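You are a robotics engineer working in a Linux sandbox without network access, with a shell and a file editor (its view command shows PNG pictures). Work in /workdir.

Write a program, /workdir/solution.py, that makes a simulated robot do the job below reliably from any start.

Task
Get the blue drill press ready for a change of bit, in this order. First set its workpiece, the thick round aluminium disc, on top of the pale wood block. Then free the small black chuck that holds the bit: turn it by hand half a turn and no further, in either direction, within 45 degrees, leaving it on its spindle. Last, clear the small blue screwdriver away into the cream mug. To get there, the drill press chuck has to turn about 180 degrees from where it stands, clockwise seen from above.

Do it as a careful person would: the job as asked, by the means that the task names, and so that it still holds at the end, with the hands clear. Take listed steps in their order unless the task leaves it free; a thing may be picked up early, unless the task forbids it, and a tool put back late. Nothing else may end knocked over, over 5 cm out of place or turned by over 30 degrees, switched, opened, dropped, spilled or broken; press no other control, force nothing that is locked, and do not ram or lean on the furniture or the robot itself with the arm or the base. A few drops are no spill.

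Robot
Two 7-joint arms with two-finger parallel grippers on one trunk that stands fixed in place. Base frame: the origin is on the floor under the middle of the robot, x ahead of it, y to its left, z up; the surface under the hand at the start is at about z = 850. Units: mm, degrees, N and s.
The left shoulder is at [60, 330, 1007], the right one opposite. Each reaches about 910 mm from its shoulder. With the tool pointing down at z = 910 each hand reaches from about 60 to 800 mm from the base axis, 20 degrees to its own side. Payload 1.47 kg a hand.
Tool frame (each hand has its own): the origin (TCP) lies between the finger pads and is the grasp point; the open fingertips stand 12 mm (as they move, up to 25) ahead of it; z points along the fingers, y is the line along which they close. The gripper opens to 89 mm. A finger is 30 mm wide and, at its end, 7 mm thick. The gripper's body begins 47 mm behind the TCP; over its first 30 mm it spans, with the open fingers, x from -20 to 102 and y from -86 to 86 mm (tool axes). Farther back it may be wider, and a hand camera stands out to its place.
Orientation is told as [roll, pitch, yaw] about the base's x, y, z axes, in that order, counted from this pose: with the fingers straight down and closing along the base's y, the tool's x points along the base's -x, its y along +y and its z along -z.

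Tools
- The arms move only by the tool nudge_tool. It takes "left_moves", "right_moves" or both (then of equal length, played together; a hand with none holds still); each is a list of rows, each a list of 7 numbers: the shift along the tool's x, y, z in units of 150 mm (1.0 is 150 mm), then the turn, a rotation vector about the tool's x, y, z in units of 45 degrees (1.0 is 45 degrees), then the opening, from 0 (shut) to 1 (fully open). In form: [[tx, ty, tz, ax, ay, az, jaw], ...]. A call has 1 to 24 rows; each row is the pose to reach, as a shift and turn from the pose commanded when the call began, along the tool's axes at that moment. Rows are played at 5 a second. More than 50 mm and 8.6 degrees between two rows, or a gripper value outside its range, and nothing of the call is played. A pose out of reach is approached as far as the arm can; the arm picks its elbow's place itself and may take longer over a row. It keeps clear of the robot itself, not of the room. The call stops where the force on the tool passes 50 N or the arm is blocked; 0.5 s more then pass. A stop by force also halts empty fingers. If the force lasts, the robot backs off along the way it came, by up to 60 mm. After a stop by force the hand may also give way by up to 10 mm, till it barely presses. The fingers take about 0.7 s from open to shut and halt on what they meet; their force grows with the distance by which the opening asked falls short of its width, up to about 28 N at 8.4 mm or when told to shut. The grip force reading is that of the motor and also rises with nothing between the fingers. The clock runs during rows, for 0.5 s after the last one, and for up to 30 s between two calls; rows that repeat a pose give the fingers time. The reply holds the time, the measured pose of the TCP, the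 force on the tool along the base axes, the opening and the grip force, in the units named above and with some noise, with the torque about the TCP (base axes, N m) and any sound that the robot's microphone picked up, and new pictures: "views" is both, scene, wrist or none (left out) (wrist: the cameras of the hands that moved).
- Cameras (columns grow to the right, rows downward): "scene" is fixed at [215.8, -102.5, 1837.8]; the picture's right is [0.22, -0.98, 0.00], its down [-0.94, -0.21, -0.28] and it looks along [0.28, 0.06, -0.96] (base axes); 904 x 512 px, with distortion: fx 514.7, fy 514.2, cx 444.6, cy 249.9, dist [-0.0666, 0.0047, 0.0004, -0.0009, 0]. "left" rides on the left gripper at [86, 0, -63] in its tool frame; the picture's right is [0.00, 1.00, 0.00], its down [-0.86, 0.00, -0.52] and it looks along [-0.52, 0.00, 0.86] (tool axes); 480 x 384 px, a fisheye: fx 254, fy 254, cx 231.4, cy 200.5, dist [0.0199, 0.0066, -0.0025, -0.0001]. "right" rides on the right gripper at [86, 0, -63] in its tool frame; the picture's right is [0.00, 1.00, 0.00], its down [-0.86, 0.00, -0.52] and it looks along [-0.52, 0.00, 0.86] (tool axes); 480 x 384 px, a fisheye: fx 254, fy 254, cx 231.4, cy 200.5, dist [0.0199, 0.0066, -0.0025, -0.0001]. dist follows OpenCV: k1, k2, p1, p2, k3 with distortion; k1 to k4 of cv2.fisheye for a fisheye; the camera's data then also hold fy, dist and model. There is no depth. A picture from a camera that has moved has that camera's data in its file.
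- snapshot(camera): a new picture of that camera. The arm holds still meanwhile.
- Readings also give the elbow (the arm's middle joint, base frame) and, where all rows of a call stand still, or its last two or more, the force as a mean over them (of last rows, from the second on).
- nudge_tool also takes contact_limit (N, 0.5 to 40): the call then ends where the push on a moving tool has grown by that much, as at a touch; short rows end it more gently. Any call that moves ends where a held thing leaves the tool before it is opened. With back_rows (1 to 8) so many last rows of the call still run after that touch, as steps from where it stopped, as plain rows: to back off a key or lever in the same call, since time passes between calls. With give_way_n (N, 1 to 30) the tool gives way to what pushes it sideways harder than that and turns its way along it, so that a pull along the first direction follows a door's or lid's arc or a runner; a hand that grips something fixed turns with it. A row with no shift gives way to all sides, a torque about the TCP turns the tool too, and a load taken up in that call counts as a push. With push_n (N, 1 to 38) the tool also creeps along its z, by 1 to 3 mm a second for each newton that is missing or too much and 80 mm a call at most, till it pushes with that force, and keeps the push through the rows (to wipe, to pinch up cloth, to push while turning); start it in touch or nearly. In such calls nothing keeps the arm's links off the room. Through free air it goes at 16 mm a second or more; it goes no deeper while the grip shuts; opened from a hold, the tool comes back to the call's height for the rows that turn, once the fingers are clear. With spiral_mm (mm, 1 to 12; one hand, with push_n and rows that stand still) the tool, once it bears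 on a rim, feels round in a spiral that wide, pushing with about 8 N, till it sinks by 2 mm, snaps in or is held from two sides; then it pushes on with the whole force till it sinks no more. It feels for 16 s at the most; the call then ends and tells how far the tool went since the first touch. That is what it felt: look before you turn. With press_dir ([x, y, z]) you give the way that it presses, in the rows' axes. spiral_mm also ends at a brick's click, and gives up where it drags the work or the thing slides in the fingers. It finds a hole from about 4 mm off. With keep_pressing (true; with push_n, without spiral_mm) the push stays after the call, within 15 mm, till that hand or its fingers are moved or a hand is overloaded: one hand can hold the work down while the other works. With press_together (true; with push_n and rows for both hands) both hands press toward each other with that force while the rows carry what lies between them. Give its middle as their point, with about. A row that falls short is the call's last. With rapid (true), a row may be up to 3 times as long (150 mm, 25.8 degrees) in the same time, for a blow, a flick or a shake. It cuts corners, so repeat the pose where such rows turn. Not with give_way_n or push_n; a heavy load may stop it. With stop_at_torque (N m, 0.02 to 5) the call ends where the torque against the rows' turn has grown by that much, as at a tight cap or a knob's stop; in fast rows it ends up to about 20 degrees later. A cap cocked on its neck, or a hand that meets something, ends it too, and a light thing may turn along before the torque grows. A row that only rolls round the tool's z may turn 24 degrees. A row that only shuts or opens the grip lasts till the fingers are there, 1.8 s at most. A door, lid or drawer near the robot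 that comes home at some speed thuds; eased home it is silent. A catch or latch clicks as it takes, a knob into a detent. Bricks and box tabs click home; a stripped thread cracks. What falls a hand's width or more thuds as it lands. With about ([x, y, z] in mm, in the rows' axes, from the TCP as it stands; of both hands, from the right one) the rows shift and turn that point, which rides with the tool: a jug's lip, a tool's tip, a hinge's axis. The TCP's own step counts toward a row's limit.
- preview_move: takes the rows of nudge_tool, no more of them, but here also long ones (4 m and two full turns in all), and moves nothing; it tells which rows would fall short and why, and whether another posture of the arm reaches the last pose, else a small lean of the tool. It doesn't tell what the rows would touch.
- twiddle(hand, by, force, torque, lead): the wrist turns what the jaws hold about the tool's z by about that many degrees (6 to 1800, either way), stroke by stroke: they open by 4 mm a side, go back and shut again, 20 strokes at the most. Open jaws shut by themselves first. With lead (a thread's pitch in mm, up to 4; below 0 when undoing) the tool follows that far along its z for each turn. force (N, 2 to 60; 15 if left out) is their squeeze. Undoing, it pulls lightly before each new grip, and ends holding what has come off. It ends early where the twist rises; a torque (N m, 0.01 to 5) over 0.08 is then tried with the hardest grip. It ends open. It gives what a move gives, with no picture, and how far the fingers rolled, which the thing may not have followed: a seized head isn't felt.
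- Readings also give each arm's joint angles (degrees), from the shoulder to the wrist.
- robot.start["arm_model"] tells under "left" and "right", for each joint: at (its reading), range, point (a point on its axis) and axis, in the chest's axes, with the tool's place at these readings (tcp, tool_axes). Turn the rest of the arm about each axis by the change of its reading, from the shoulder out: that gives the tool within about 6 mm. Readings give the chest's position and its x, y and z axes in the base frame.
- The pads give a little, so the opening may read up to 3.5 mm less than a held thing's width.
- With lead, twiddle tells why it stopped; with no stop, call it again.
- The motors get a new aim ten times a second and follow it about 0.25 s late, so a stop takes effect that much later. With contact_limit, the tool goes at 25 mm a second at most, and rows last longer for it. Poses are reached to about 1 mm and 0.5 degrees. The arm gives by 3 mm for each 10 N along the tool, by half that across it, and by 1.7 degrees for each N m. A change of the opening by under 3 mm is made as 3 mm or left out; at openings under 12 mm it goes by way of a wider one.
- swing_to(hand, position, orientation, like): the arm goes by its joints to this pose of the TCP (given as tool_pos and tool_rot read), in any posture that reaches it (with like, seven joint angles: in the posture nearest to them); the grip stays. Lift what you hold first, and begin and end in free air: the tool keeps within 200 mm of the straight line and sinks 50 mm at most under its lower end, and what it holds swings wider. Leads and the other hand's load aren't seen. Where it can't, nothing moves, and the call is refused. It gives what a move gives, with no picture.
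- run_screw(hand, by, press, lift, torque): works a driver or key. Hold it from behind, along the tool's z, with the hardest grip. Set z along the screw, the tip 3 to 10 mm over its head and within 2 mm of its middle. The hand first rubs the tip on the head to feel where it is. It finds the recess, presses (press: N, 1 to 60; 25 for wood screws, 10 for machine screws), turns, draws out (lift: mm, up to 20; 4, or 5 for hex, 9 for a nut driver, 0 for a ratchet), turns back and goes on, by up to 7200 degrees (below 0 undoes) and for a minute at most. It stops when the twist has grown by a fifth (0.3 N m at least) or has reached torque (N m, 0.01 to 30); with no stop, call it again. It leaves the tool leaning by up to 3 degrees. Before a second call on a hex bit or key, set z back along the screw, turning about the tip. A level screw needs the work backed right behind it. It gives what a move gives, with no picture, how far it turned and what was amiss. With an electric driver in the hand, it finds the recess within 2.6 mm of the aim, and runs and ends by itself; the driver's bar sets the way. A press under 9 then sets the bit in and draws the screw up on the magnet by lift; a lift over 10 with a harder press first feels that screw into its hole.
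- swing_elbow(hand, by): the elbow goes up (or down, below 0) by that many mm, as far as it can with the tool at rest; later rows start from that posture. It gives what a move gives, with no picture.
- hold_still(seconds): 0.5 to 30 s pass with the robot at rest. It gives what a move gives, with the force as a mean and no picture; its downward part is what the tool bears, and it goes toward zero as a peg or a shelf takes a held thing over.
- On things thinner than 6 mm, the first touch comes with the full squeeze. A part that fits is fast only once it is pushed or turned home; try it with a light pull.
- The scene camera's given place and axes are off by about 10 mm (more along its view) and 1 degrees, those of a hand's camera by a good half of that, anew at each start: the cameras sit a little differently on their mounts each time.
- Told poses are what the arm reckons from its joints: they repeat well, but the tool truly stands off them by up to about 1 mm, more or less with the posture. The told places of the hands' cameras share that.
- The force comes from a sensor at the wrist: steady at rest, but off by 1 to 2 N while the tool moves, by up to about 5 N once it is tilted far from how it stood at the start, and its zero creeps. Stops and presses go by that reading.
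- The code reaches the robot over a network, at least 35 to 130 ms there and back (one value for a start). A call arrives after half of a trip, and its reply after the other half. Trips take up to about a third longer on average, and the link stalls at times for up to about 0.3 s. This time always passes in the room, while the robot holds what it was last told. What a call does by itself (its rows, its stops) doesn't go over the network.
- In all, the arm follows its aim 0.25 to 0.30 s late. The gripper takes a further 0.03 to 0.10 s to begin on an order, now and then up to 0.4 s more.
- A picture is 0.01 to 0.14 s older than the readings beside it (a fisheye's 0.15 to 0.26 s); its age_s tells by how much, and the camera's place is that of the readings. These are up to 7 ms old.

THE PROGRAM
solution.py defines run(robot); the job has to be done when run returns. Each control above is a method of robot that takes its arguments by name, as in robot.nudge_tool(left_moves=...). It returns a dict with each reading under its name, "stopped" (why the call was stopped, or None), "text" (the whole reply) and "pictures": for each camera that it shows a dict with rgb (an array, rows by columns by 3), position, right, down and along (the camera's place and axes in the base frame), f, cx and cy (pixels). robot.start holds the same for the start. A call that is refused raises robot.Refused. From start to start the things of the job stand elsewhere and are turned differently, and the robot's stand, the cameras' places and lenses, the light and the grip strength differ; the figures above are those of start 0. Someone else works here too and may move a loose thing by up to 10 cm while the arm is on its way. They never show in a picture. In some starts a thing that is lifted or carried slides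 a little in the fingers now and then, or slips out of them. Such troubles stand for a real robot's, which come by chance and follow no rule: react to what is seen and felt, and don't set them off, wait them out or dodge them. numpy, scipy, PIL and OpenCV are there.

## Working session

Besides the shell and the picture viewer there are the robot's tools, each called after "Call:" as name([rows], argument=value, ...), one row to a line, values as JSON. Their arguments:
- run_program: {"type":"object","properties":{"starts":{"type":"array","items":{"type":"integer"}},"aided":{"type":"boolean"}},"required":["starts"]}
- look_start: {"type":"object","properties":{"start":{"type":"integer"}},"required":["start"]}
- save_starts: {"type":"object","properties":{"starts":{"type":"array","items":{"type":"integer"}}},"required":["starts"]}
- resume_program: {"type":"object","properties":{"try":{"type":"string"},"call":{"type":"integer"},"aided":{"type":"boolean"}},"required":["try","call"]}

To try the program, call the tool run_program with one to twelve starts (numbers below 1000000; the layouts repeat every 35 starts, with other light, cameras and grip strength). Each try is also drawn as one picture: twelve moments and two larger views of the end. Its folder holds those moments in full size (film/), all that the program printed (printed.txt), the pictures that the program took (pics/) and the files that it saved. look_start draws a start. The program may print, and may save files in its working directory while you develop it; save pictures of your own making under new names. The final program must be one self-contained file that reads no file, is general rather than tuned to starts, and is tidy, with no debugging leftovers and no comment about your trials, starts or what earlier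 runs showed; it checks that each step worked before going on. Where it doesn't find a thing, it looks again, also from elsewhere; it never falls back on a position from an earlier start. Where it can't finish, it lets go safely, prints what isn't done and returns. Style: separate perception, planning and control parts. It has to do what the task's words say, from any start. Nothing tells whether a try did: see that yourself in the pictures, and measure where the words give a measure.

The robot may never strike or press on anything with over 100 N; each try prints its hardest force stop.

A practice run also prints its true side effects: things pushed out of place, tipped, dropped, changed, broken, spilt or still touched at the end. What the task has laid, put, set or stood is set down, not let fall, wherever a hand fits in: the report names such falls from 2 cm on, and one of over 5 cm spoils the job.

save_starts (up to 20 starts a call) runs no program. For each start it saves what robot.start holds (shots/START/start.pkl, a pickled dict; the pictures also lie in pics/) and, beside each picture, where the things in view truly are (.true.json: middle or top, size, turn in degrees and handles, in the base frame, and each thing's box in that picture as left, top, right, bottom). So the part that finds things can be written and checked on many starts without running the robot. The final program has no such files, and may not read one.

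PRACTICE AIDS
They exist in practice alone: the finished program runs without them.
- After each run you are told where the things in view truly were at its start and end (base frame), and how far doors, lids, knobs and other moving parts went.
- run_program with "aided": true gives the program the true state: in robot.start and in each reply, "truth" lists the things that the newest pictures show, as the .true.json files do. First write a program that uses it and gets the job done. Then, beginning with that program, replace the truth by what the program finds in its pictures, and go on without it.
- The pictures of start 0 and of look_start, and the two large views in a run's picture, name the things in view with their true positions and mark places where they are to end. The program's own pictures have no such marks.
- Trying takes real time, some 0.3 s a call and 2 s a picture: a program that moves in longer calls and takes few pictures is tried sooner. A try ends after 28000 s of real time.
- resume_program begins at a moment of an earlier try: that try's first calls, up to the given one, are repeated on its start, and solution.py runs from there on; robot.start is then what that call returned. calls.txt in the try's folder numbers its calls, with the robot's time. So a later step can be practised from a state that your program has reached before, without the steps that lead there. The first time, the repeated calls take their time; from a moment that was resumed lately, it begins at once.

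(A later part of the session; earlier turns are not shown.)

View /workdir/out/sc0.png

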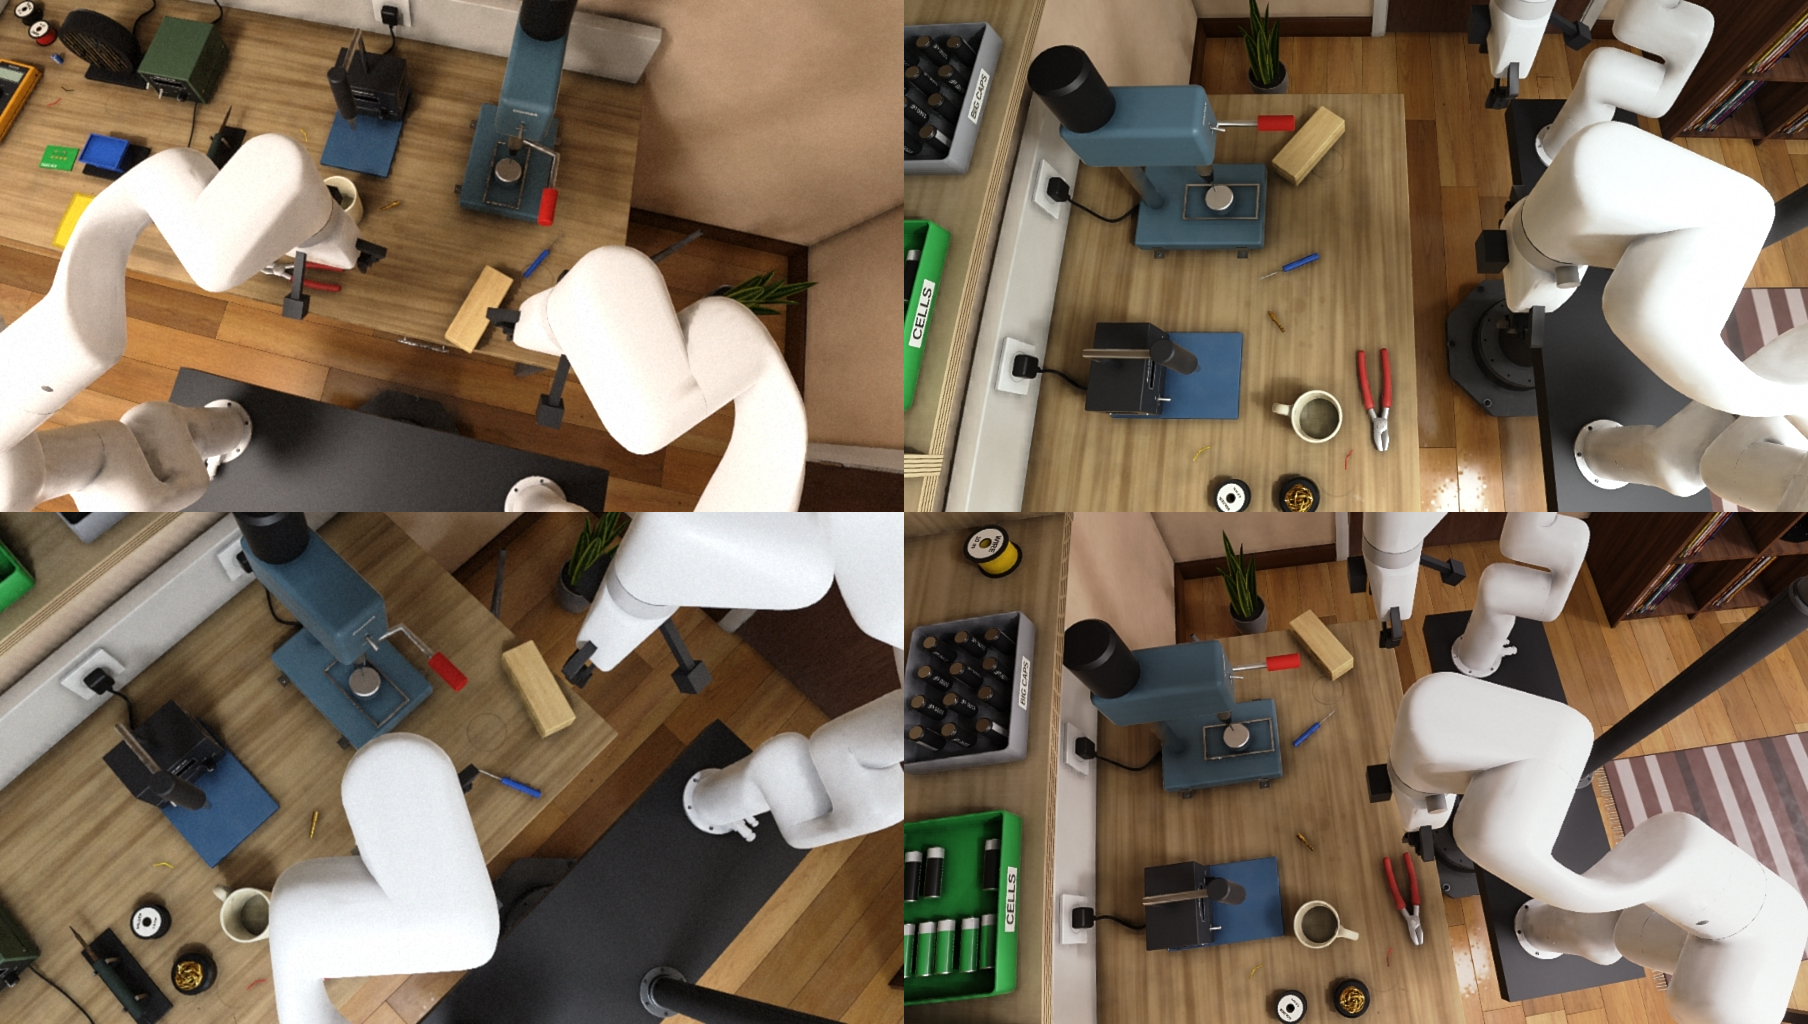

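Call:
save_starts(starts=[20,21,22,23,24,25,26,27,28,29,30,31,32,33,34])

```text
shots/20: start.pkl, pics/000_scene.true.json, pics/000_right.true.json, pics/000_left.true.json
shots/21: start.pkl, pics/000_scene.true.json, pics/000_right.true.json, pics/000_left.true.json
shots/22: start.pkl, pics/000_scene.true.json, pics/000_right.true.json, pics/000_left.true.json
shots/23: start.pkl, pics/000_scene.true.json, pics/000_right.true.json, pics/000_left.true.json
shots/24: start.pkl, pics/000_scene.true.json, pics/000_right.true.json, pics/000_left.true.json
shots/25: start.pkl, pics/000_scene.true.json, pics/000_right.true.json, pics/000_left.true.json
shots/26: start.pkl, pics/000_scene.true.json, pics/000_right.true.json, pics/000_left.true.json
shots/27: start.pkl, pics/000_scene.true.json, pics/000_right.true.json, pics/000_left.true.json
shots/28: start.pkl, pics/000_scene.true.json, pics/000_right.true.json, pics/000_left.true.json
shots/29: start.pkl, pics/000_scene.true.json, pics/000_right.true.json, pics/000_left.true.json
shots/30: start.pkl, pics/000_scene.true.json, pics/000_right.true.json, pics/000_left.true.json
shots/31: start.pkl, pics/000_scene.true.json, pics/000_right.true.json, pics/000_left.true.json
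shots/32: start.pkl, pics/000_scene.true.json, pics/000_right.true.json, pics/000_left.true.json
shots/33: start.pkl, pics/000_scene.true.json, pics/000_right.true.json, pics/000_left.true.json
shots/34: start.pkl, pics/000_scene.true.json, pics/000_right.true.json, pics/000_left.true.json
```

View /workdir/out/sc4.png

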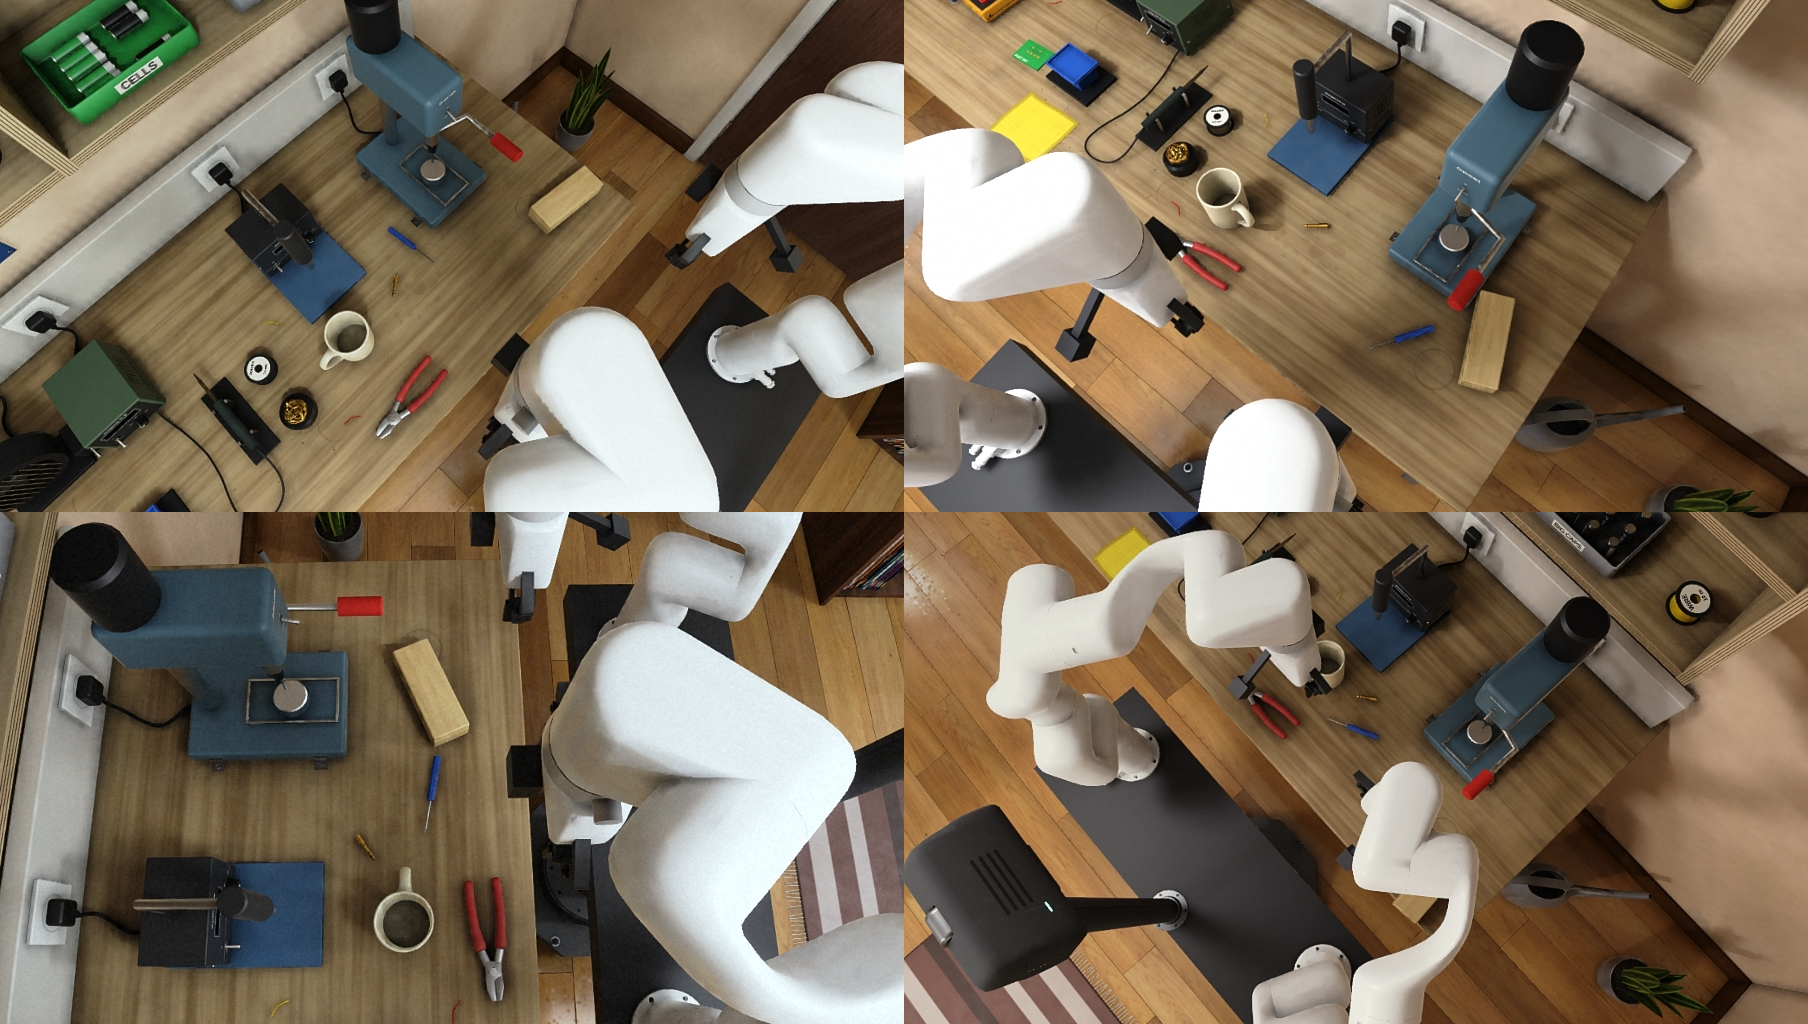

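View /workdir/out/sc12.png

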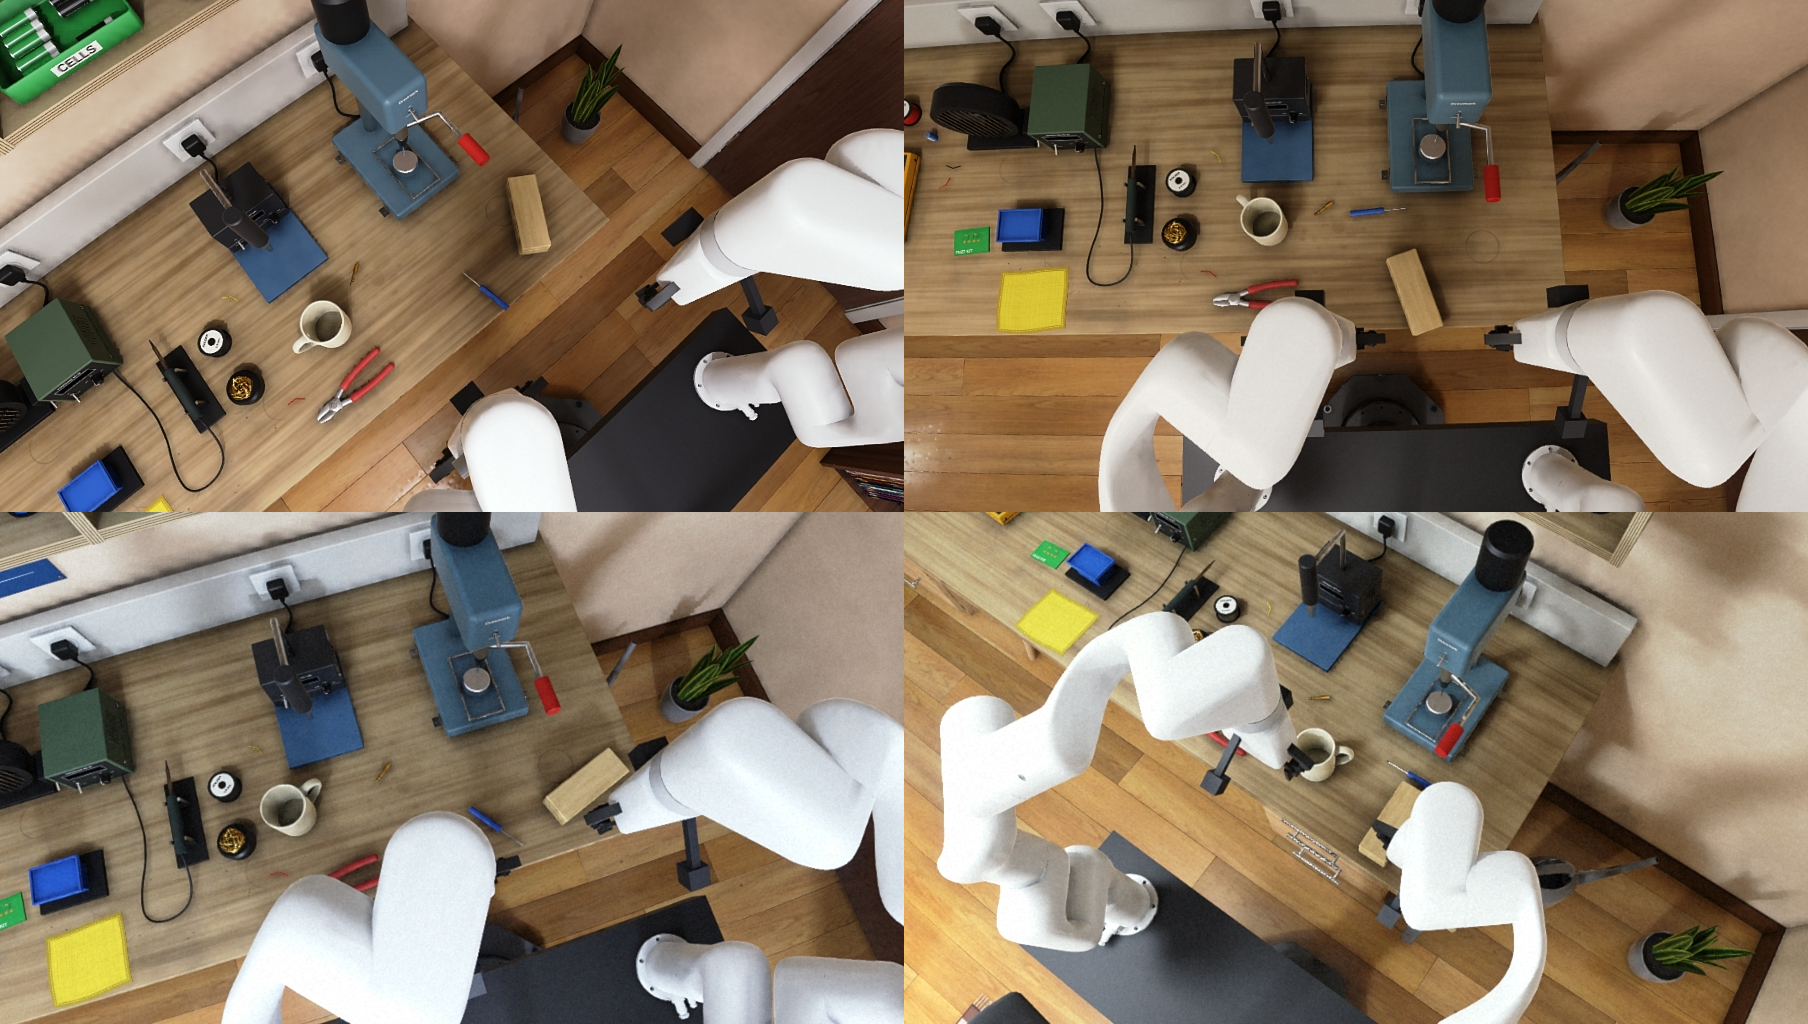

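```bash
cd /workdir; cat > tools/common.py <<'E'
import json,glob,pickle,os,sys
import numpy as np
def truth(s):
    T={}
    for c in ['scene','left','right']:
        for t in json.load(open(f'/workdir/shots/{s}/pics/000_{c}.true.json'))['things']: T.setdefault(t['name'],t)
    return T
def start(s): return pickle.load(open(f'/workdir/shots/{s}/start.pkl','rb'))
E
cat > tools/summ.py <<'E'
from common import *
import cv2
img=np.full((1000,1400,3),255,np.uint8)
def P(x,y): return (int(700-y*1.3),int(400-x*1.3))
for s in range(35):
    T=truth(s); c=np.array(T['aluminium paperweight']['centre'])
    o=f'{s:2d} press {c[:2]}'
    for n,col in [('wood block',(0,150,255)),('trimmer screwdriver',(255,0,0)),('mug',(0,150,0))]:
        t=T.get(n)
        if not t: o+=' NONE'; continue
        r=np.array(t['centre'])-c
        o+=f" | {n[:4]} abs {t['centre'][0]:4.0f} {t['centre'][1]:5.0f} rel {r[0]:5.0f} {r[1]:5.0f} yaw {t['yaw']:5.0f} z{t['foot_top_z'][1]:.0f}"
        a=np.radians(t['yaw']);u=np.array([np.cos(a),np.sin(a)]);v=np.array([-u[1],u[0]])
        pts=[P(*(r[:2]+i*u*t['size'][0]/2+j*v*t['size'][1]/2)) for i,j in[(1,1),(1,-1),(-1,-1),(-1,1)]]
        cv2.polylines(img,[np.array(pts)],True,col,1); cv2.putText(img,str(s),P(*r[:2]),0,.4,col)
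    print(o)
cv2.circle(img,P(0,0),34,(0,0,0),2); cv2.circle(img,P(-120,-75),14,(0,0,255),2)
cv2.imwrite('out/lay.png',img)
E
python3 tools/summ.py
```

```text
 0 press [ 690. -130.] | wood abs  406  -131 rel  -284    -1 yaw   162 z893 | trim abs  547  -237 rel  -143  -107 yaw   -29 z861 | mug abs  544   200 rel  -146   330 yaw    97 z945
 1 press [ 790. -130.] | wood abs  627  -260 rel  -163  -130 yaw    53 z893 | trim abs  662    -9 rel  -128   121 yaw    23 z861 | mug abs  617   261 rel  -173   391 yaw   -12 z945
 2 press [640.  20.] | wood abs  435  -195 rel  -205  -215 yaw   162 z893 | trim abs  356   -43 rel  -284   -63 yaw    23 z861 | mug abs  494   406 rel  -146   386 yaw    11 z945
 3 press [ 640. -130.] | wood abs  444  -334 rel  -196  -204 yaw   120 z893 | trim abs  481  -147 rel  -159   -17 yaw  -145 z861 | mug abs  506   262 rel  -134   392 yaw   155 z945
 4 press [ 790. -130.] | wood abs  551  -290 rel  -239  -160 yaw    83 z893 | trim abs  718    10 rel   -72   140 yaw  -174 z861 | mug abs  652   246 rel  -138   376 yaw    95 z945
 5 press [ 790. -130.] | wood abs  680  -276 rel  -110  -146 yaw  -159 z895 | trim abs  600  -154 rel  -190   -24 yaw   145 z861 | mug abs  604   227 rel  -186   357 yaw   -95 z945
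 6 press [ 640. -180.] | wood abs  428  -196 rel  -212   -16 yaw   113 z893 | trim abs  430   -35 rel  -210   145 yaw    80 z861 | mug abs  469   139 rel  -171   319 yaw   -91 z945
 7 press [ 640. -180.] | wood abs  350  -337 rel  -290  -157 yaw  -175 z893 | trim abs  458    16 rel  -182   196 yaw   116 z861 | mug abs  485   151 rel  -155   331 yaw   162 z945
 8 press [740. -80.] | wood abs  589  -291 rel  -151  -211 yaw   -19 z893 | trim abs  428   -73 rel  -312     7 yaw   -63 z861 | mug abs  603   252 rel  -137   332 yaw    90 z945
 9 press [640. -80.] | wood abs  341  -187 rel  -299  -107 yaw  -144 z893 | trim abs  298    46 rel  -342   126 yaw  -107 z861 | mug abs  479   308 rel  -161   388 yaw    15 z945
10 press [690. -30.] | wood abs  565  -206 rel  -125  -176 yaw   128 z893 | trim abs  503    29 rel  -187    59 yaw    55 z861 | mug abs  560   312 rel  -130   342 yaw   168 z945
11 press [690. -80.] | wood abs  449  -117 rel  -241   -37 yaw   -72 z893 | trim abs  591    49 rel   -99   129 yaw   -16 z861 | mug abs  568   299 rel  -122   379 yaw   -65 z945
12 press [840. -80.] | wood abs  598  -210 rel  -242  -130 yaw   149 z893 | trim abs  536   -39 rel  -304    41 yaw    10 z861 | mug abs  667   262 rel  -173   342 yaw    92 z945
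13 press [740. -80.] | wood abs  451   -34 rel  -289    46 yaw    18 z893 | trim abs  622    29 rel  -118   109 yaw   -85 z861 | mug abs  605   269 rel  -135   349 yaw    45 z945
14 press [ 690. -130.] | wood abs  434  -265 rel  -256  -135 yaw   -70 z893 | trim abs  414   -80 rel  -276    50 yaw  -143 z861 | mug abs  556   259 rel  -134   389 yaw   -61 z945
15 press [740.  20.] | wood abs  483   -40 rel  -257   -60 yaw  -179 z893 | trim abs  593   -14 rel  -147   -34 yaw    91 z861 | mug abs  514   146 rel  -226   126 yaw   -56 z945
16 press [ 640. -180.] | wood abs  445  -281 rel  -195  -101 yaw  -168 z893 | trim abs  487  -124 rel  -153    56 yaw   -47 z861 | mug abs  497   161 rel  -143   341 yaw  -152 z945
17 press [740. -80.] | wood abs  555  -286 rel  -185  -206 yaw    26 z893 | trim abs  421     8 rel  -319    88 yaw   -68 z861 | mug abs  584   326 rel  -156   406 yaw   170 z945
18 press [640.  20.] | wood abs  442  -199 rel  -198  -219 yaw     0 z893 | trim abs  609   170 rel   -31   150 yaw    53 z861 | mug abs  705   183 rel    65   163 yaw   -91 z945
19 press [ 640. -130.] | wood abs  434  -326 rel  -206  -196 yaw    71 z893 | trim abs  455  -160 rel  -185   -30 yaw  -146 z861 | mug abs  501   274 rel  -139   404 yaw   152 z945
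20 press [790. -30.] | wood abs  708  -168 rel   -82  -138 yaw   -19 z893 | trim abs  675    76 rel  -115   106 yaw   116 z861 | mug abs  662   288 rel  -128   318 yaw  -172 z945
21 press [ 640. -130.] | wood abs  329  -275 rel  -311  -145 yaw   102 z893 | trim abs  507    24 rel  -133   154 yaw    14 z861 | mug abs  649    37 rel     9   167 yaw    24 z945
22 press [ 740. -180.] | wood abs  464  -253 rel  -276   -73 yaw  -105 z893 | trim abs  712   -30 rel   -28   150 yaw    15 z861 | mug abs  573   211 rel  -167   391 yaw    68 z945
23 press [690. -30.] | wood abs  359     1 rel  -331    31 yaw    87 z893 | trim abs  549    98 rel  -141   128 yaw   -19 z861 | mug abs  729   109 rel    39   139 yaw   -12 z945
24 press [640.  20.] | wood abs  387  -145 rel  -253  -165 yaw   165 z893 | trim abs  464   148 rel  -176   128 yaw    33 z861 | mug abs  467   371 rel  -173   351 yaw  -154 z945
25 press [840. -80.] | wood abs  552  -270 rel  -288  -190 yaw   -77 z893 | trim abs  657  -154 rel  -183   -74 yaw   -46 z861 | mug abs  654   280 rel  -186   360 yaw   -72 z945
26 press [ 690. -130.] | wood abs  631  -326 rel   -59  -196 yaw   -10 z893 | trim abs  543  -111 rel  -147    19 yaw  -168 z861 | mug abs  642    -3 rel   -48   127 yaw     0 z948
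27 press [ 790. -130.] | wood abs  645  -236 rel  -145  -106 yaw   -45 z893 | trim abs  497   -58 rel  -293    72 yaw   164 z861 | mug abs  607   194 rel  -183   324 yaw    91 z945
28 press [740.  20.] | wood abs  449  -187 rel  -291  -207 yaw   179 z893 | trim abs  564    -6 rel  -176   -26 yaw   -70 z861 | mug abs  761   183 rel    21   163 yaw   135 z945
29 press [640.  20.] | wood abs  431   -34 rel  -209   -54 yaw  -144 z893 | trim abs  484    98 rel  -156    78 yaw    41 z861 | mug abs  492   407 rel  -148   387 yaw    91 z945
30 press [840. -80.] | wood abs  653  -316 rel  -187  -236 yaw   172 z893 | trim abs  665   -92 rel  -175   -12 yaw   -86 z861 | mug abs  688   250 rel  -152   330 yaw   -51 z945
31 press [740.  20.] | wood abs  510  -171 rel  -230  -191 yaw    62 z893 | trim abs  468   -30 rel  -272   -50 yaw   -25 z861 | mug abs  728   201 rel   -12   181 yaw    -3 z945
32 press [ 790. -130.] | wood abs  491  -180 rel  -299   -50 yaw  -174 z893 | trim abs  495    83 rel  -295   213 yaw  -172 z861 | mug abs  628   194 rel  -162   324 yaw    79 z945
33 press [ 690. -130.] | wood abs  463  -303 rel  -227  -173 yaw    86 z893 | trim abs  391   -46 rel  -299    84 yaw    98 z861 | mug abs  563   264 rel  -127   394 yaw   -91 z945
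34 press [890. -30.] | wood abs  585  -144 rel  -305  -114 yaw    52 z893 | trim abs  605   166 rel  -285   196 yaw  -105 z861 | mug abs  817   102 rel   -73   132 yaw  -166 z945
```

View /workdir/out/lay.png

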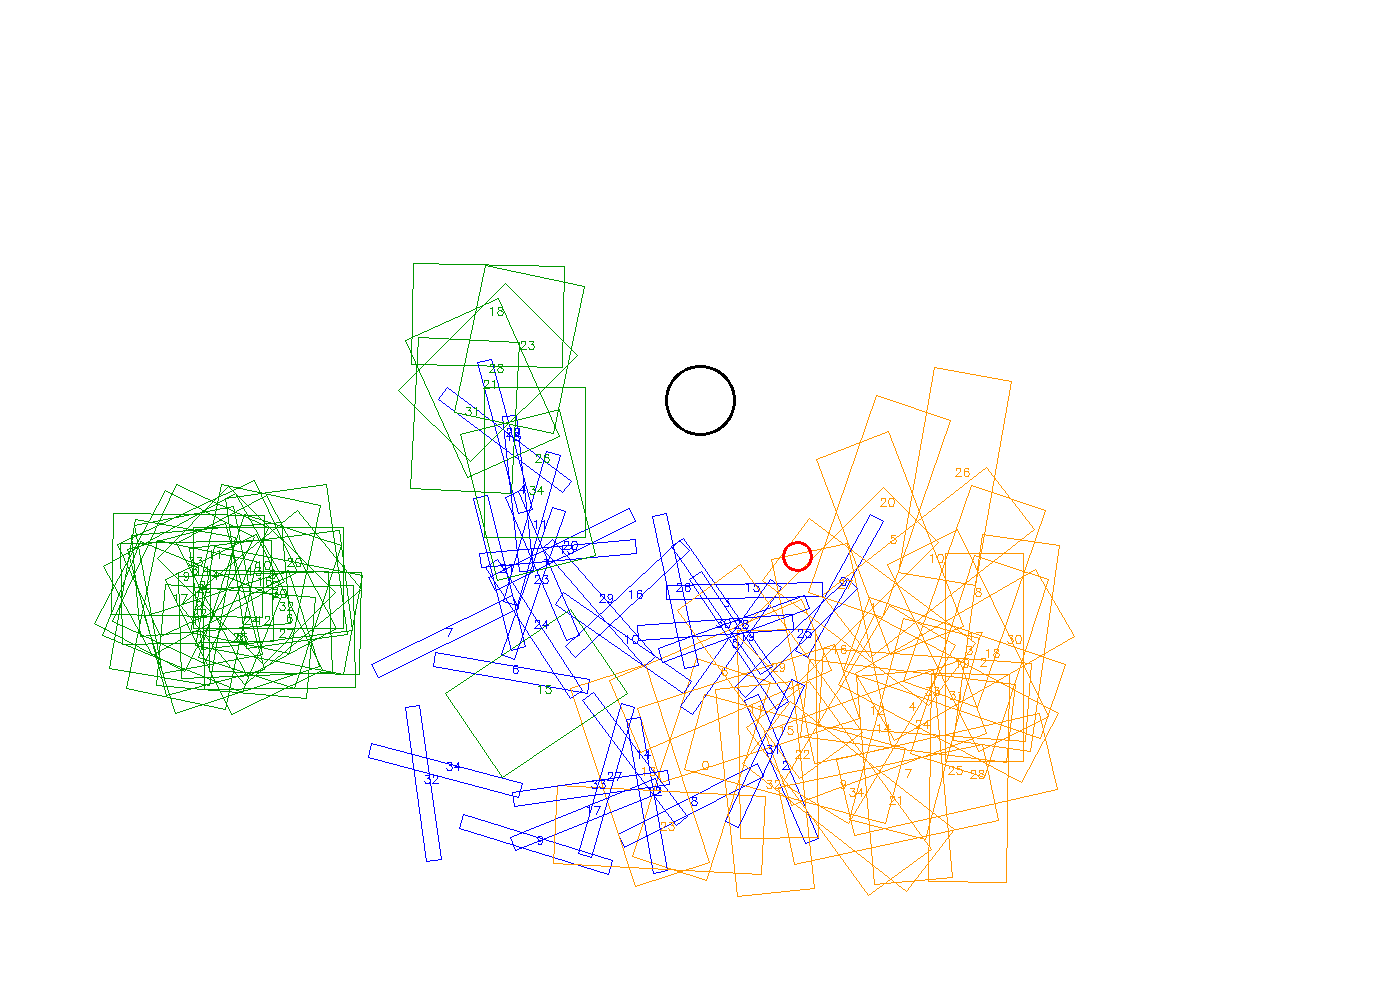

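```bash
cd /workdir; mkdir -p dev; cat > dev/base.py <<'E'
import numpy as np, cv2, pickle, time
from scipy.spatial.transform import Rotation as Rot
R0=np.diag([-1.,1,-1])
def rpy2R(r): return Rot.from_euler('xyz',r,degrees=True).as_matrix()@R0
def R2rpy(R):
    import warnings
    with warnings.catch_warnings():
        warnings.simplefilter('ignore')
        return Rot.from_matrix(R@R0).as_euler('xyz',degrees=True)
def rv(v): return Rot.from_rotvec(v).as_matrix()
def toolR(yaw,tilt,roll=0):
    "fingers lean by tilt from straight down toward heading yaw; roll about the fingers"
    return rv([0,0,np.radians(yaw)])@rv([0,-np.radians(tilt),0])@R0@rv([0,0,np.radians(roll)])
class Arm:
    def __init__(s,st,h):
        m=st['arm_model'][h]; C=np.array(st['chest axes']).T; c=np.array(st['chest position'])
        s.at=np.array(m['at']); s.rng=np.array(m['range']); s.pt=np.array(m['point'])@C.T+c
        s.ax=np.array(m['axis'])@C.T; s.ax/=np.linalg.norm(s.ax,axis=1)[:,None]
        s.tcp=C@np.array(m['tcp'])+c; s.R=Rot.from_matrix(C@np.array(m['tool_axes']).T).as_matrix()
    def fk(s,q):
        R=np.eye(3);t=np.zeros(3);P=[];A=[]
        for i in range(7):
            P.append(R@s.pt[i]+t);A.append(R@s.ax[i])
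            Ri=rv(s.ax[i]*np.radians(q[i]-s.at[i])); t=t+R@(s.pt[i]-Ri@s.pt[i]); R=R@Ri
        return R@s.tcp+t,R@s.R,np.array(P),np.array(A)
    def ik(s,p,R,q0,n=100):
        q=np.array(q0,float)
        for _ in range(n):
            t,Rt,P,A=s.fk(q); e=np.r_[p-t,200*Rot.from_matrix(R@Rt.T).as_rotvec()]
            if np.linalg.norm(e)<.1: return q,True
            J=np.r_[np.cross(A,t-P).T,200*A.T]
            d=J.T@np.linalg.solve(J@J.T+100*np.eye(6),e); d*=min(1,.25/abs(d).max())
            q=np.clip(q+np.degrees(d),s.rng[:,0]+3,s.rng[:,1]-3)
        return q,False
def pose(r,h): return np.array(r[h+'_tool_pos'],float),rpy2R(r[h+'_tool_rot'])
def project(c,X):
    X=np.asarray(X,float); Y=(X-c['position'])@np.array([c['right'],c['down'],c['along']]).T
    k=c['dist']
    if c['model']=='fisheye':
        r=np.hypot(Y[...,0],Y[...,1])+1e-9; th=np.arctan2(r,Y[...,2]); t2=th*th
        d=th*(1+t2*(k[0]+t2*(k[1]+t2*(k[2]+t2*k[3]))))/r; x=Y[...,0]*d;y=Y[...,1]*d
    else:
        a=Y[...,0]/Y[...,2];b=Y[...,1]/Y[...,2];r2=a*a+b*b;d=1+r2*(k[0]+r2*(k[1]+r2*k[4]))
        x=a*d+2*k[2]*a*b+k[3]*(r2+2*a*a);y=b*d+k[2]*(r2+2*b*b)+2*k[3]*a*b
    return np.stack([c['f']*x+c['cx'],c['fy']*y+c['cy']],-1)
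def rays(c,uv):
    uv=np.asarray(uv,float); k=np.array(c['dist']); x=(uv[...,0]-c['cx'])/c['f'];y=(uv[...,1]-c['cy'])/c['fy']
    if c['model']=='fisheye':
        d=np.hypot(x,y)+1e-12;th=d.copy()
        for _ in range(8):
            t2=th*th; th=d/(1+t2*(k[0]+t2*(k[1]+t2*(k[2]+t2*k[3]))))
        Y=np.stack([x/d*np.sin(th),y/d*np.sin(th),np.cos(th)],-1)
    else:
        a,b=x,y
        for _ in range(10):
            r2=a*a+b*b;d=1+r2*(k[0]+r2*(k[1]+r2*k[4]))
            a,b=(x-2*k[2]*a*b-k[3]*(r2+2*a*a))/d,(y-k[2]*(r2+2*b*b)-2*k[3]*a*b)/d
        Y=np.stack([a,b,np.ones_like(a)],-1);Y/=np.linalg.norm(Y,axis=-1,keepdims=True)
    return Y@np.array([c['right'],c['down'],c['along']])
class Bot:
    def __init__(s,robot):
        s.r=robot;s.last=robot.start;s.log=[];s.jaw={'left':1.,'right':1.}
        if 'arm_model' in robot.start: s.arm={h:Arm(robot.start,h) for h in('left','right')}
    def note(s,r):
        s.last={**s.last,**r}
        if r.get('stopped'): print('STOPPED',r['stopped'])
        return r
    def move(s,h,p,R,jaw=None,step=30,ang=7,**kw):
        if jaw is not None: s.jaw[h]=jaw
        while True:
            p0,Ra=pose(s.last,h); d=Ra.T@(np.array(p)-p0); w=np.degrees(Rot.from_matrix(Ra.T@R).as_rotvec())
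            n=int(max(1,np.ceil(max(np.linalg.norm(d)/step,np.linalg.norm(w)/ang))))
            rows=[[*map(float,d*k/n/150),*map(float,w*k/n/45),s.jaw[h]] for k in range(1,min(n,24)+1)]
            r=s.note(s.r.nudge_tool(**{h+'_moves':rows},**kw))
            if n<=24 or r['stopped']: return r
    def swing(s,h,p,R,like=None):
        kw={} if like is None else {'like':[float(x) for x in like]}
        return s.note(s.r.swing_to(hand=h,position=[float(x) for x in p],orientation=[float(x) for x in R2rpy(R)],**kw))
    def snap(s,cam,tag=''):
        r=s.note(s.r.snapshot(camera=cam)); s.log.append(dict(tag=tag,cam=cam,pic=r['pictures'][cam],state={k:v for k,v in s.last.items() if k not in('pictures','text')}))
        return r['pictures'][cam]
    def save(s): pickle.dump(s.log,open('log.pkl','wb'))
E
cat > dev/e1.py <<'E'
def run(robot):
    b=Bot(robot)
    print([t['name'] for t in robot.start['truth']])
    c=np.array([690.,-130,0])
    try:
        r=b.move('right',[250,-400,1200],toolR(0,0)); print(r['text']); print(r.keys())
        b.snap('scene')
        for p,R in [([430,0,1150],toolR(-25,0)),([450,-20,1080],toolR(-25,30)),([480,-60,1050],toolR(-20,55)),([560,-60,1030],toolR(-28,60)),([600,-80,1010],toolR(-28,65)),([620,-40,1020],toolR(-50,60)),([540,40,1100],toolR(-50,60)),([450,0,1150],toolR(-20,60))]:
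            r=b.move('left',p,R); print(r['left_tool_pos'],r['left_tool_rot'],r['left_joint angles'],r['left_elbow'],r['time'])
            b.snap('left')
        r=b.snap('scene')
        print(robot.preview_move(left_moves=[[0,0,3,0,0,0,1],[0,0,5,0,0,0,1]]))
    finally: b.save()
E
cat dev/base.py dev/e1.py > solution.py
python3 - <<'E'
import sys; sys.path[:0]=['dev','tools']
from base import *; from common import *
st=start(0); a=Arm(st,'left'); q=a.at
for p,R in [([430,0,1150],toolR(-25,0)),([450,-20,1080],toolR(-25,30)),([480,-60,1050],toolR(-20,55)),([560,-60,1030],toolR(-28,60)),([600,-80,1010],toolR(-28,65)),([620,-40,1020],toolR(-50,60)),([540,40,1100],toolR(-50,60)),([450,0,1150],toolR(-20,60))]:
    q,ok=a.ik(np.array(p),R,q); print(ok,q.round(),a.fk(q)[2][[3,4,6]].round().tolist(), (p+R@[86,0,-63]).round())
E
```

```text
True [  47.    6.   -6.   79.    1.   95. -164.] [[121.0, 272.0, 1292.0], [373.0, 50.0, 1397.0], [430.0, -0.0, 1300.0]] [ 352.   36. 1213.]
True [  48.  -12.   -3.  122.  -15.   43. -151.] [[56.0, 337.0, 1304.0], [301.0, 90.0, 1260.0], [382.0, 12.0, 1210.0]] [ 354.   25. 1092.]
True [ 33.  -6.  11. 127. -73.  20. -93.] [[73.0, 309.0, 1304.0], [314.0, 81.0, 1189.0], [365.0, -18.0, 1136.0]] [ 385.  -25. 1016.]
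True [  27.    8.    7.  114. -107.    6.  -71.] [[140.0, 283.0, 1289.0], [416.0, 98.0, 1175.0], [445.0, 1.0, 1105.0]] [474. -14. 987.]
True [  25.   17.   10.  104. -130.   10.  -50.] [[180.0, 263.0, 1271.0], [448.0, 66.0, 1159.0], [480.0, -16.0, 1073.0]] [517. -36. 959.]
True [ -12.   33.   48.   87. -169.  -15.  -40.] [[252.0, 331.0, 1235.0], [539.0, 133.0, 1194.0], [537.0, 59.0, 1095.0]] [557.  35. 977.]
True [ -60.   20.   89.  104. -161.  -22.  -46.] [[156.0, 392.0, 1282.0], [462.0, 219.0, 1269.0], [457.0, 139.0, 1175.0]] [ 477.  115. 1057.]
False [-172.   35.  172.  133. -172.  -18.   30.] [[-64.0, 355.0, 1277.0], [286.0, 348.0, 1303.0], [339.0, 324.0, 1194.0]] [ 358.   33. 1107.]
```

Call:
run_program(starts=[0], aided=true)

```text
start 0: the program ran to its end; ended at 16 s after 20 calls; force stops 0; side effects: none; picture: runs/003_start0/film.png
truly, at the start (base frame, mm): aluminium paperweight middle [690.0, -130.0, 897.0], turned 90.0 degrees; wood block middle [406.0, -131.0, 871.0], turned 162.0 degrees; drill press chuck middle [690.0, -130.0, 1002.0], turned to 0.0 degrees (shut 0.0, open 360.0); trimmer screwdriver middle [547.0, -237.0, 856.0], turned -29.0 degrees; mug middle [544.0, 200.0, 897.0], turned 97.0 degrees; drill press power switch middle [639.0, -130.0, 1142.0], turned to -24.0 degrees (shut -24.0, open 24.0); pliers middle [407.0, 232.0, 858.0], turned 95.0 degrees; drill press feed handle middle [652.0, -159.0, 1060.0], slid to -0.0 (shut 0.0, open 52.0); jack adapter middle [579.0, 95.0, 854.0], turned 127.0 degrees; brass tip cleaner middle [530.0, 390.0, 870.0], turned 90.0 degrees
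truly, at the end (base frame, mm): aluminium paperweight middle [690.0, -130.0, 897.0], turned 90.0 degrees; wood block middle [406.0, -131.0, 871.0], turned 162.0 degrees; drill press chuck middle [690.0, -130.0, 1002.0], turned to 0.0 degrees (shut 0.0, open 360.0); trimmer screwdriver middle [547.0, -237.0, 856.0], turned -29.0 degrees; mug middle [544.0, 200.0, 897.0], turned 97.0 degrees; drill press power switch middle [639.0, -130.0, 1142.0], turned to -24.0 degrees (shut -24.0, open 24.0); drill press feed handle middle [652.0, -159.0, 1060.0], slid to -0.0 (shut 0.0, open 52.0); jack adapter middle [579.0, 95.0, 854.0], turned 127.0 degrees; pliers middle [407.0, 232.0, 858.0], turned 95.0 degrees; hot air stand heat knob middle [759.0, 150.0, 902.0], turned to 65.0 degrees (shut 65.0, open 205.0)
truly, parts that move: drill press chuck turns from 0 (shut) to 360 (open) degrees: 0 at the start, 0 to 0 on the way, 0 at the end; drill press power switch turns from -24 (shut) to 24 (open) degrees: -24 at the start, -24 to -24 on the way, -24 at the end; drill press feed handle slides from 0 (shut) to 52 (open) mm: -0 at the start, -0 to -0 on the way, -0 at the end; hot air stand heat knob turns from 65 (shut) to 205 (open) degrees: 65 at the start, 65 to 65 on the way, 65 at the end; hot air stand power switch turns from -24 (shut) to 24 (open) degrees: -24 at the start, -24 to -24 on the way, -24 at the end
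1, 263.8, 1271.2] 9.6
[620.0, -40.0, 1020.1] [0.4, -59.7, -50.3] [-11.3, 32.3, 47.7, 86.9, -169.5, -15.1, -39.5] [251.1, 329.1, 1236.0] 11.2
[539.5, 39.8, 1098.5] [0.2, -60.2, -50.3] [-61.2, 17.4, 85.7, 106.8, -146.0, -22.2, -60.5] [149.9, 384.8, 1285.1] 12.9
[450.0, 0.5, 1151.3] [-0.6, -60.3, -19.4] [-53.8, -53.9, 54.1, 113.7, -108.6, -47.5, -33.5] [-34.8, 128.8, 1205.1] 15.3
{'stopped': None, 'text': 'left hand would fall short: row 1, 2 (row 1: the arm is stretched; short by 105.0 mm and 0.0 degrees; no clear posture reaches the last pose from here)', 'left hand would fall short': 'row 1, 2 (row 1: the arm is stretched; short by 105.0 mm and 0.0 degrees; no clear posture reaches the last pose from here)', 'truth': [{'name': 'aluminium paperweight', 'centre': [690.0, -130.0, 897.0], 'size': [52.0, 52.0, 24.0], 'yaw': 90.0, 'tilt': 0, 'foot_top_z': [885.0, 909.0]}, {'name': 'wood block', 'centre': [406.0, -131.0, 871.0], 'size': [160.0, 60.0, 43.0], 'yaw': 162.0, 'tilt': 0, 'foot_top_z': [850.0, 893.0]}, {'name': 'drill press chuck', 'centre': [690.0, -130.0, 1002.0], 'moves': 'turns', 'axis': [0.0, 0.0, -1.0], 'pivot': [690.0, -130.0, 1000.0], 'now': 0.0, 'shut_open': [0.0, 360.0]}, {'name': 'trimmer screwdriver', 'centre': [547.0, -237.0, 856.0], 'size': [120.0, 11.0, 11.0], 'yaw': -29.0, 'tilt': 0, 'foot_top_z': [850.0, 861.0]}, {'name': 'mug', 'centre': [544.0, 200.0, 897.0], 'size': [116.0, 78.0, 95.0], 'yaw': 97.0, 'tilt': 0, 'foot_top_z': [850.0, 945.0], 'handles': [[537.0, 253.0, 905.0]]}, {'name': 'drill press power switch', 'centre': [639.0, -130.0, 1142.0], 'handles': [[635.0, -130.0, 1140.0]], 'moves': 'turns', 'axis': [0.0, 1.0, 0.0], 'pivot': [650.0, -130.0, 1147.0], 'now': -24.0, 'shut_open': [-24.0, 24.0]}, {'name': 'drill press feed handle', 'centre': [652.0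, -159.0, 1060.0], 'handles': [[570.0, -205.0, 1040.0]], 'moves': 'slides', 'axis': [0.0, 0.0, -1.0], 'now': -0.0, 'shut_open': [0.0, 52.0]}, {'name': 'jack adapter', 'centre': [579.0, 95.0, 854.0], 'size': [44.0, 8.0, 10.0], 'yaw': 127.0, 'tilt': 30, 'foot_top_z': [846.0, 861.0]}, {'name': 'pliers', 'centre': [407.0, 232.0, 858.0], 'size': [173.0, 40.0, 16.0], 'yaw': 95.0, 'tilt': 1, 'foot_top_z': [848.0, 867.0], 'handles': [[403.0, 191.0, 857.0]]}, {'name': 'hot air stand heat knob', 'centre': [759.0, 150.0, 902.0], 'handles': [[757.0, 150.0, 902.0]], 'moves': 'turns', 'axis': [1.0, 0.0, 0.0], 'pivot': [768.0, 150.0, 902.0], 'now': 65.0, 'shut_open': [65.0, 205.0]}], 'pictures': {}}
```

```bash
cd /workdir; ls -R runs/003_start0 | head -60; cat runs/003_start0/printed.txt | head -40 | cut -c1-400; cat runs/003_start0/calls.txt | cut -c1-200
cat > tools/mont.py <<'E'
import sys
from PIL import Image
out=sys.argv[1]; cols=int(sys.argv[2]); sc=float(sys.argv[3]); fs=sys.argv[4:]
ims=[Image.open(f).convert('RGB') for f in fs]; ims=[i.resize((int(i.width*sc),int(i.height*sc)),Image.BICUBIC) for i in ims]
w=max(i.width for i in ims);h=max(i.height for i in ims)
W=Image.new('RGB',(w*cols,h*((len(ims)+cols-1)//cols)))
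for k,i in enumerate(ims): W.paste(i,(k%cols*w,k//cols*h))
W.save(out)
E
python3 tools/mont.py out/a.png 3 1.3 $(ls runs/003_start0/pics/*left.png | tail -8)
```

```text
runs/003_start0:
calls.txt
film
film.png
log.pkl
pics
printed.txt
solution.py

runs/003_start0/film:
00_0s.png
01_0s.png
02_2s.png
03_2s.png
04_8s.png
05_8s.png
06_15s.png
07_15s.png
08_15s.png
09_15s.png
10_16s.png
11_16s.png

runs/003_start0/pics:
000_left.json
000_left.png
000_right.json
000_right.png
000_scene.json
000_scene.png
002_scene.json
002_scene.png
004_left.json
004_left.png
006_left.json
006_left.png
008_left.json
008_left.png
011_left.json
011_left.png
013_left.json
013_left.png
015_left.json
015_left.png
017_left.json
017_left.png
020_left.json
020_left.png
021_scene.json
021_scene.png
['aluminium paperweight', 'wood block', 'drill press chuck', 'trimmer screwdriver', 'mug', 'drill press power switch', 'pliers', 'drill press feed handle', 'jack adapter', 'brass tip cleaner']
time: 2.0
left_tool_pos: [380.1, 94.1, 1161.9]
left_tool_rot: [0.0, 0.0, 0.0]
left_force: [0.1, 0.0, 0.1]
left_wrist_torque: [0.01, 0.01, 0.0]
left_opening: 88.8
left_grasp_force: 0.0
left_joint angles: [43.5, -12.9, -6.0, 98.3, -1.3, 94.5, -142.3]
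left_elbow: [53.1, 344.1, 1304.1]
right_tool_pos: [249.9, -400.6, 1200.4]
right_tool_rot: [0.2, 0.1, 0.1]
right_force: [-0.4, -0.3, -0.2]
right_wrist_torque: [0.05, -0.06, 0.0]
right_opening: 88.8
right_grasp_force: 0.0
right_joint angles: [59.8, -60.2, -24.2, 110.2, -25.5, 124.8, -148.2]
right_elbow: [-36.9, -540.0, 1194.1]
right joints allow a turn about the tool's z of: [360.0, -80.0]
chest position: [-0.2, 0.1, 1006.9]
chest axes: [[1.0, 0.0, 0.0], [0.0, 1.0, 0.0], [0.0, 0.0, 1.0]]
dict_keys(['stopped', 'text', 'time', 'left_tool_pos', 'left_tool_rot', 'left_force', 'left_wrist_torque', 'left_opening', 'left_grasp_force', 'left_joint angles', 'left_elbow', 'right_tool_pos', 'right_tool_rot', 'right_force', 'right_wrist_torque', 'right_opening', 'right_grasp_force', 'right_joint angles', 'right_elbow', "right joints allow a turn about the tool's z of", 'chest position', 'ches
[429.9, -0.7, 1149.7] [0.1, 0.0, -25.1] [45.7, 6.5, -4.2, 79.0, 0.4, 94.6, -163.6] [121.9, 272.1, 1291.8] 3.7
[449.5, -20.1, 1080.8] [-0.1, -30.1, -24.7] [45.8, -11.8, -0.7, 121.7, -15.0, 42.5, -151.0] [54.9, 336.0, 1305.2] 5.4
[480.7, -59.9, 1049.6] [0.1, -54.9, -20.3] [32.4, -5.6, 11.3, 127.4, -72.9, 19.2, -93.2] [73.8, 309.0, 1304.0] 6.9
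[559.9, -59.8, 1029.8] [-0.3, -60.0, -27.4] [26.7, 8.1, 6.9, 113.8, -107.4, 5.8, -70.3] [140.0, 283.0, 1290.0] 8.4
[599.8, -80.1, 1010.8] [-0.2, -65.0, -28.1] [24.3, 17.4, 11.4, 104.2, -130.1, 10.1, -49.5] [180.1, 263.8, 1271.2] 9.6
[620.0, -40.0, 1020.1] [0.4, -59.7, -50.3] [-11.3, 32.3, 47.7, 86.9, -169.5, -15.1, -39.5] [251.1, 329.1, 1236.0] 11.2
[539.5, 39.8, 1098.5] [0.2, -60.2, -50.3] [-61.2, 17.4, 85.7, 106.8, -146.0, -22.2, -60.5] [149.9, 384.8, 1285.1] 12.9
[450.0, 0.5, 1151.3] [-0.6, -60.3, -19.4] [-53.8, -53.9, 54.1, 113.7, -108.6, -47.5, -33.5] [-34.8, 128.8, 1205.1] 15.3
{'stopped': None, 'text': 'left hand would fall short: row 1, 2 (row 1: the arm is stretched; short by 105.0 mm and 0.0 degrees; no clear posture reaches the last pose from here)', 'left hand would fall short': 'row 1, 2 (row 1: the arm is stretched; short by 105.0 mm and 0.0 degrees; no clear posture reaches the last pose from here)', 'truth': [{'name': 'aluminium paperweight', 'centre': [690.0, 
1 2.0 s nudge_tool
2 2.1 s snapshot
3 3.7 s nudge_tool
4 3.7 s snapshot
5 5.4 s nudge_tool
6 5.5 s snapshot
7 6.9 s nudge_tool
8 7.0 s snapshot
9 8.4 s nudge_tool
10 8.4 s snapshot
11 9.6 s nudge_tool
12 9.7 s snapshot
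13 11.2 s nudge_tool
14 11.2 s snapshot
15 12.9 s nudge_tool
16 12.9 s snapshot
17 15.3 s nudge_tool
18 15.4 s snapshot
19 15.4 s snapshot
20 15.6 s preview_move
```

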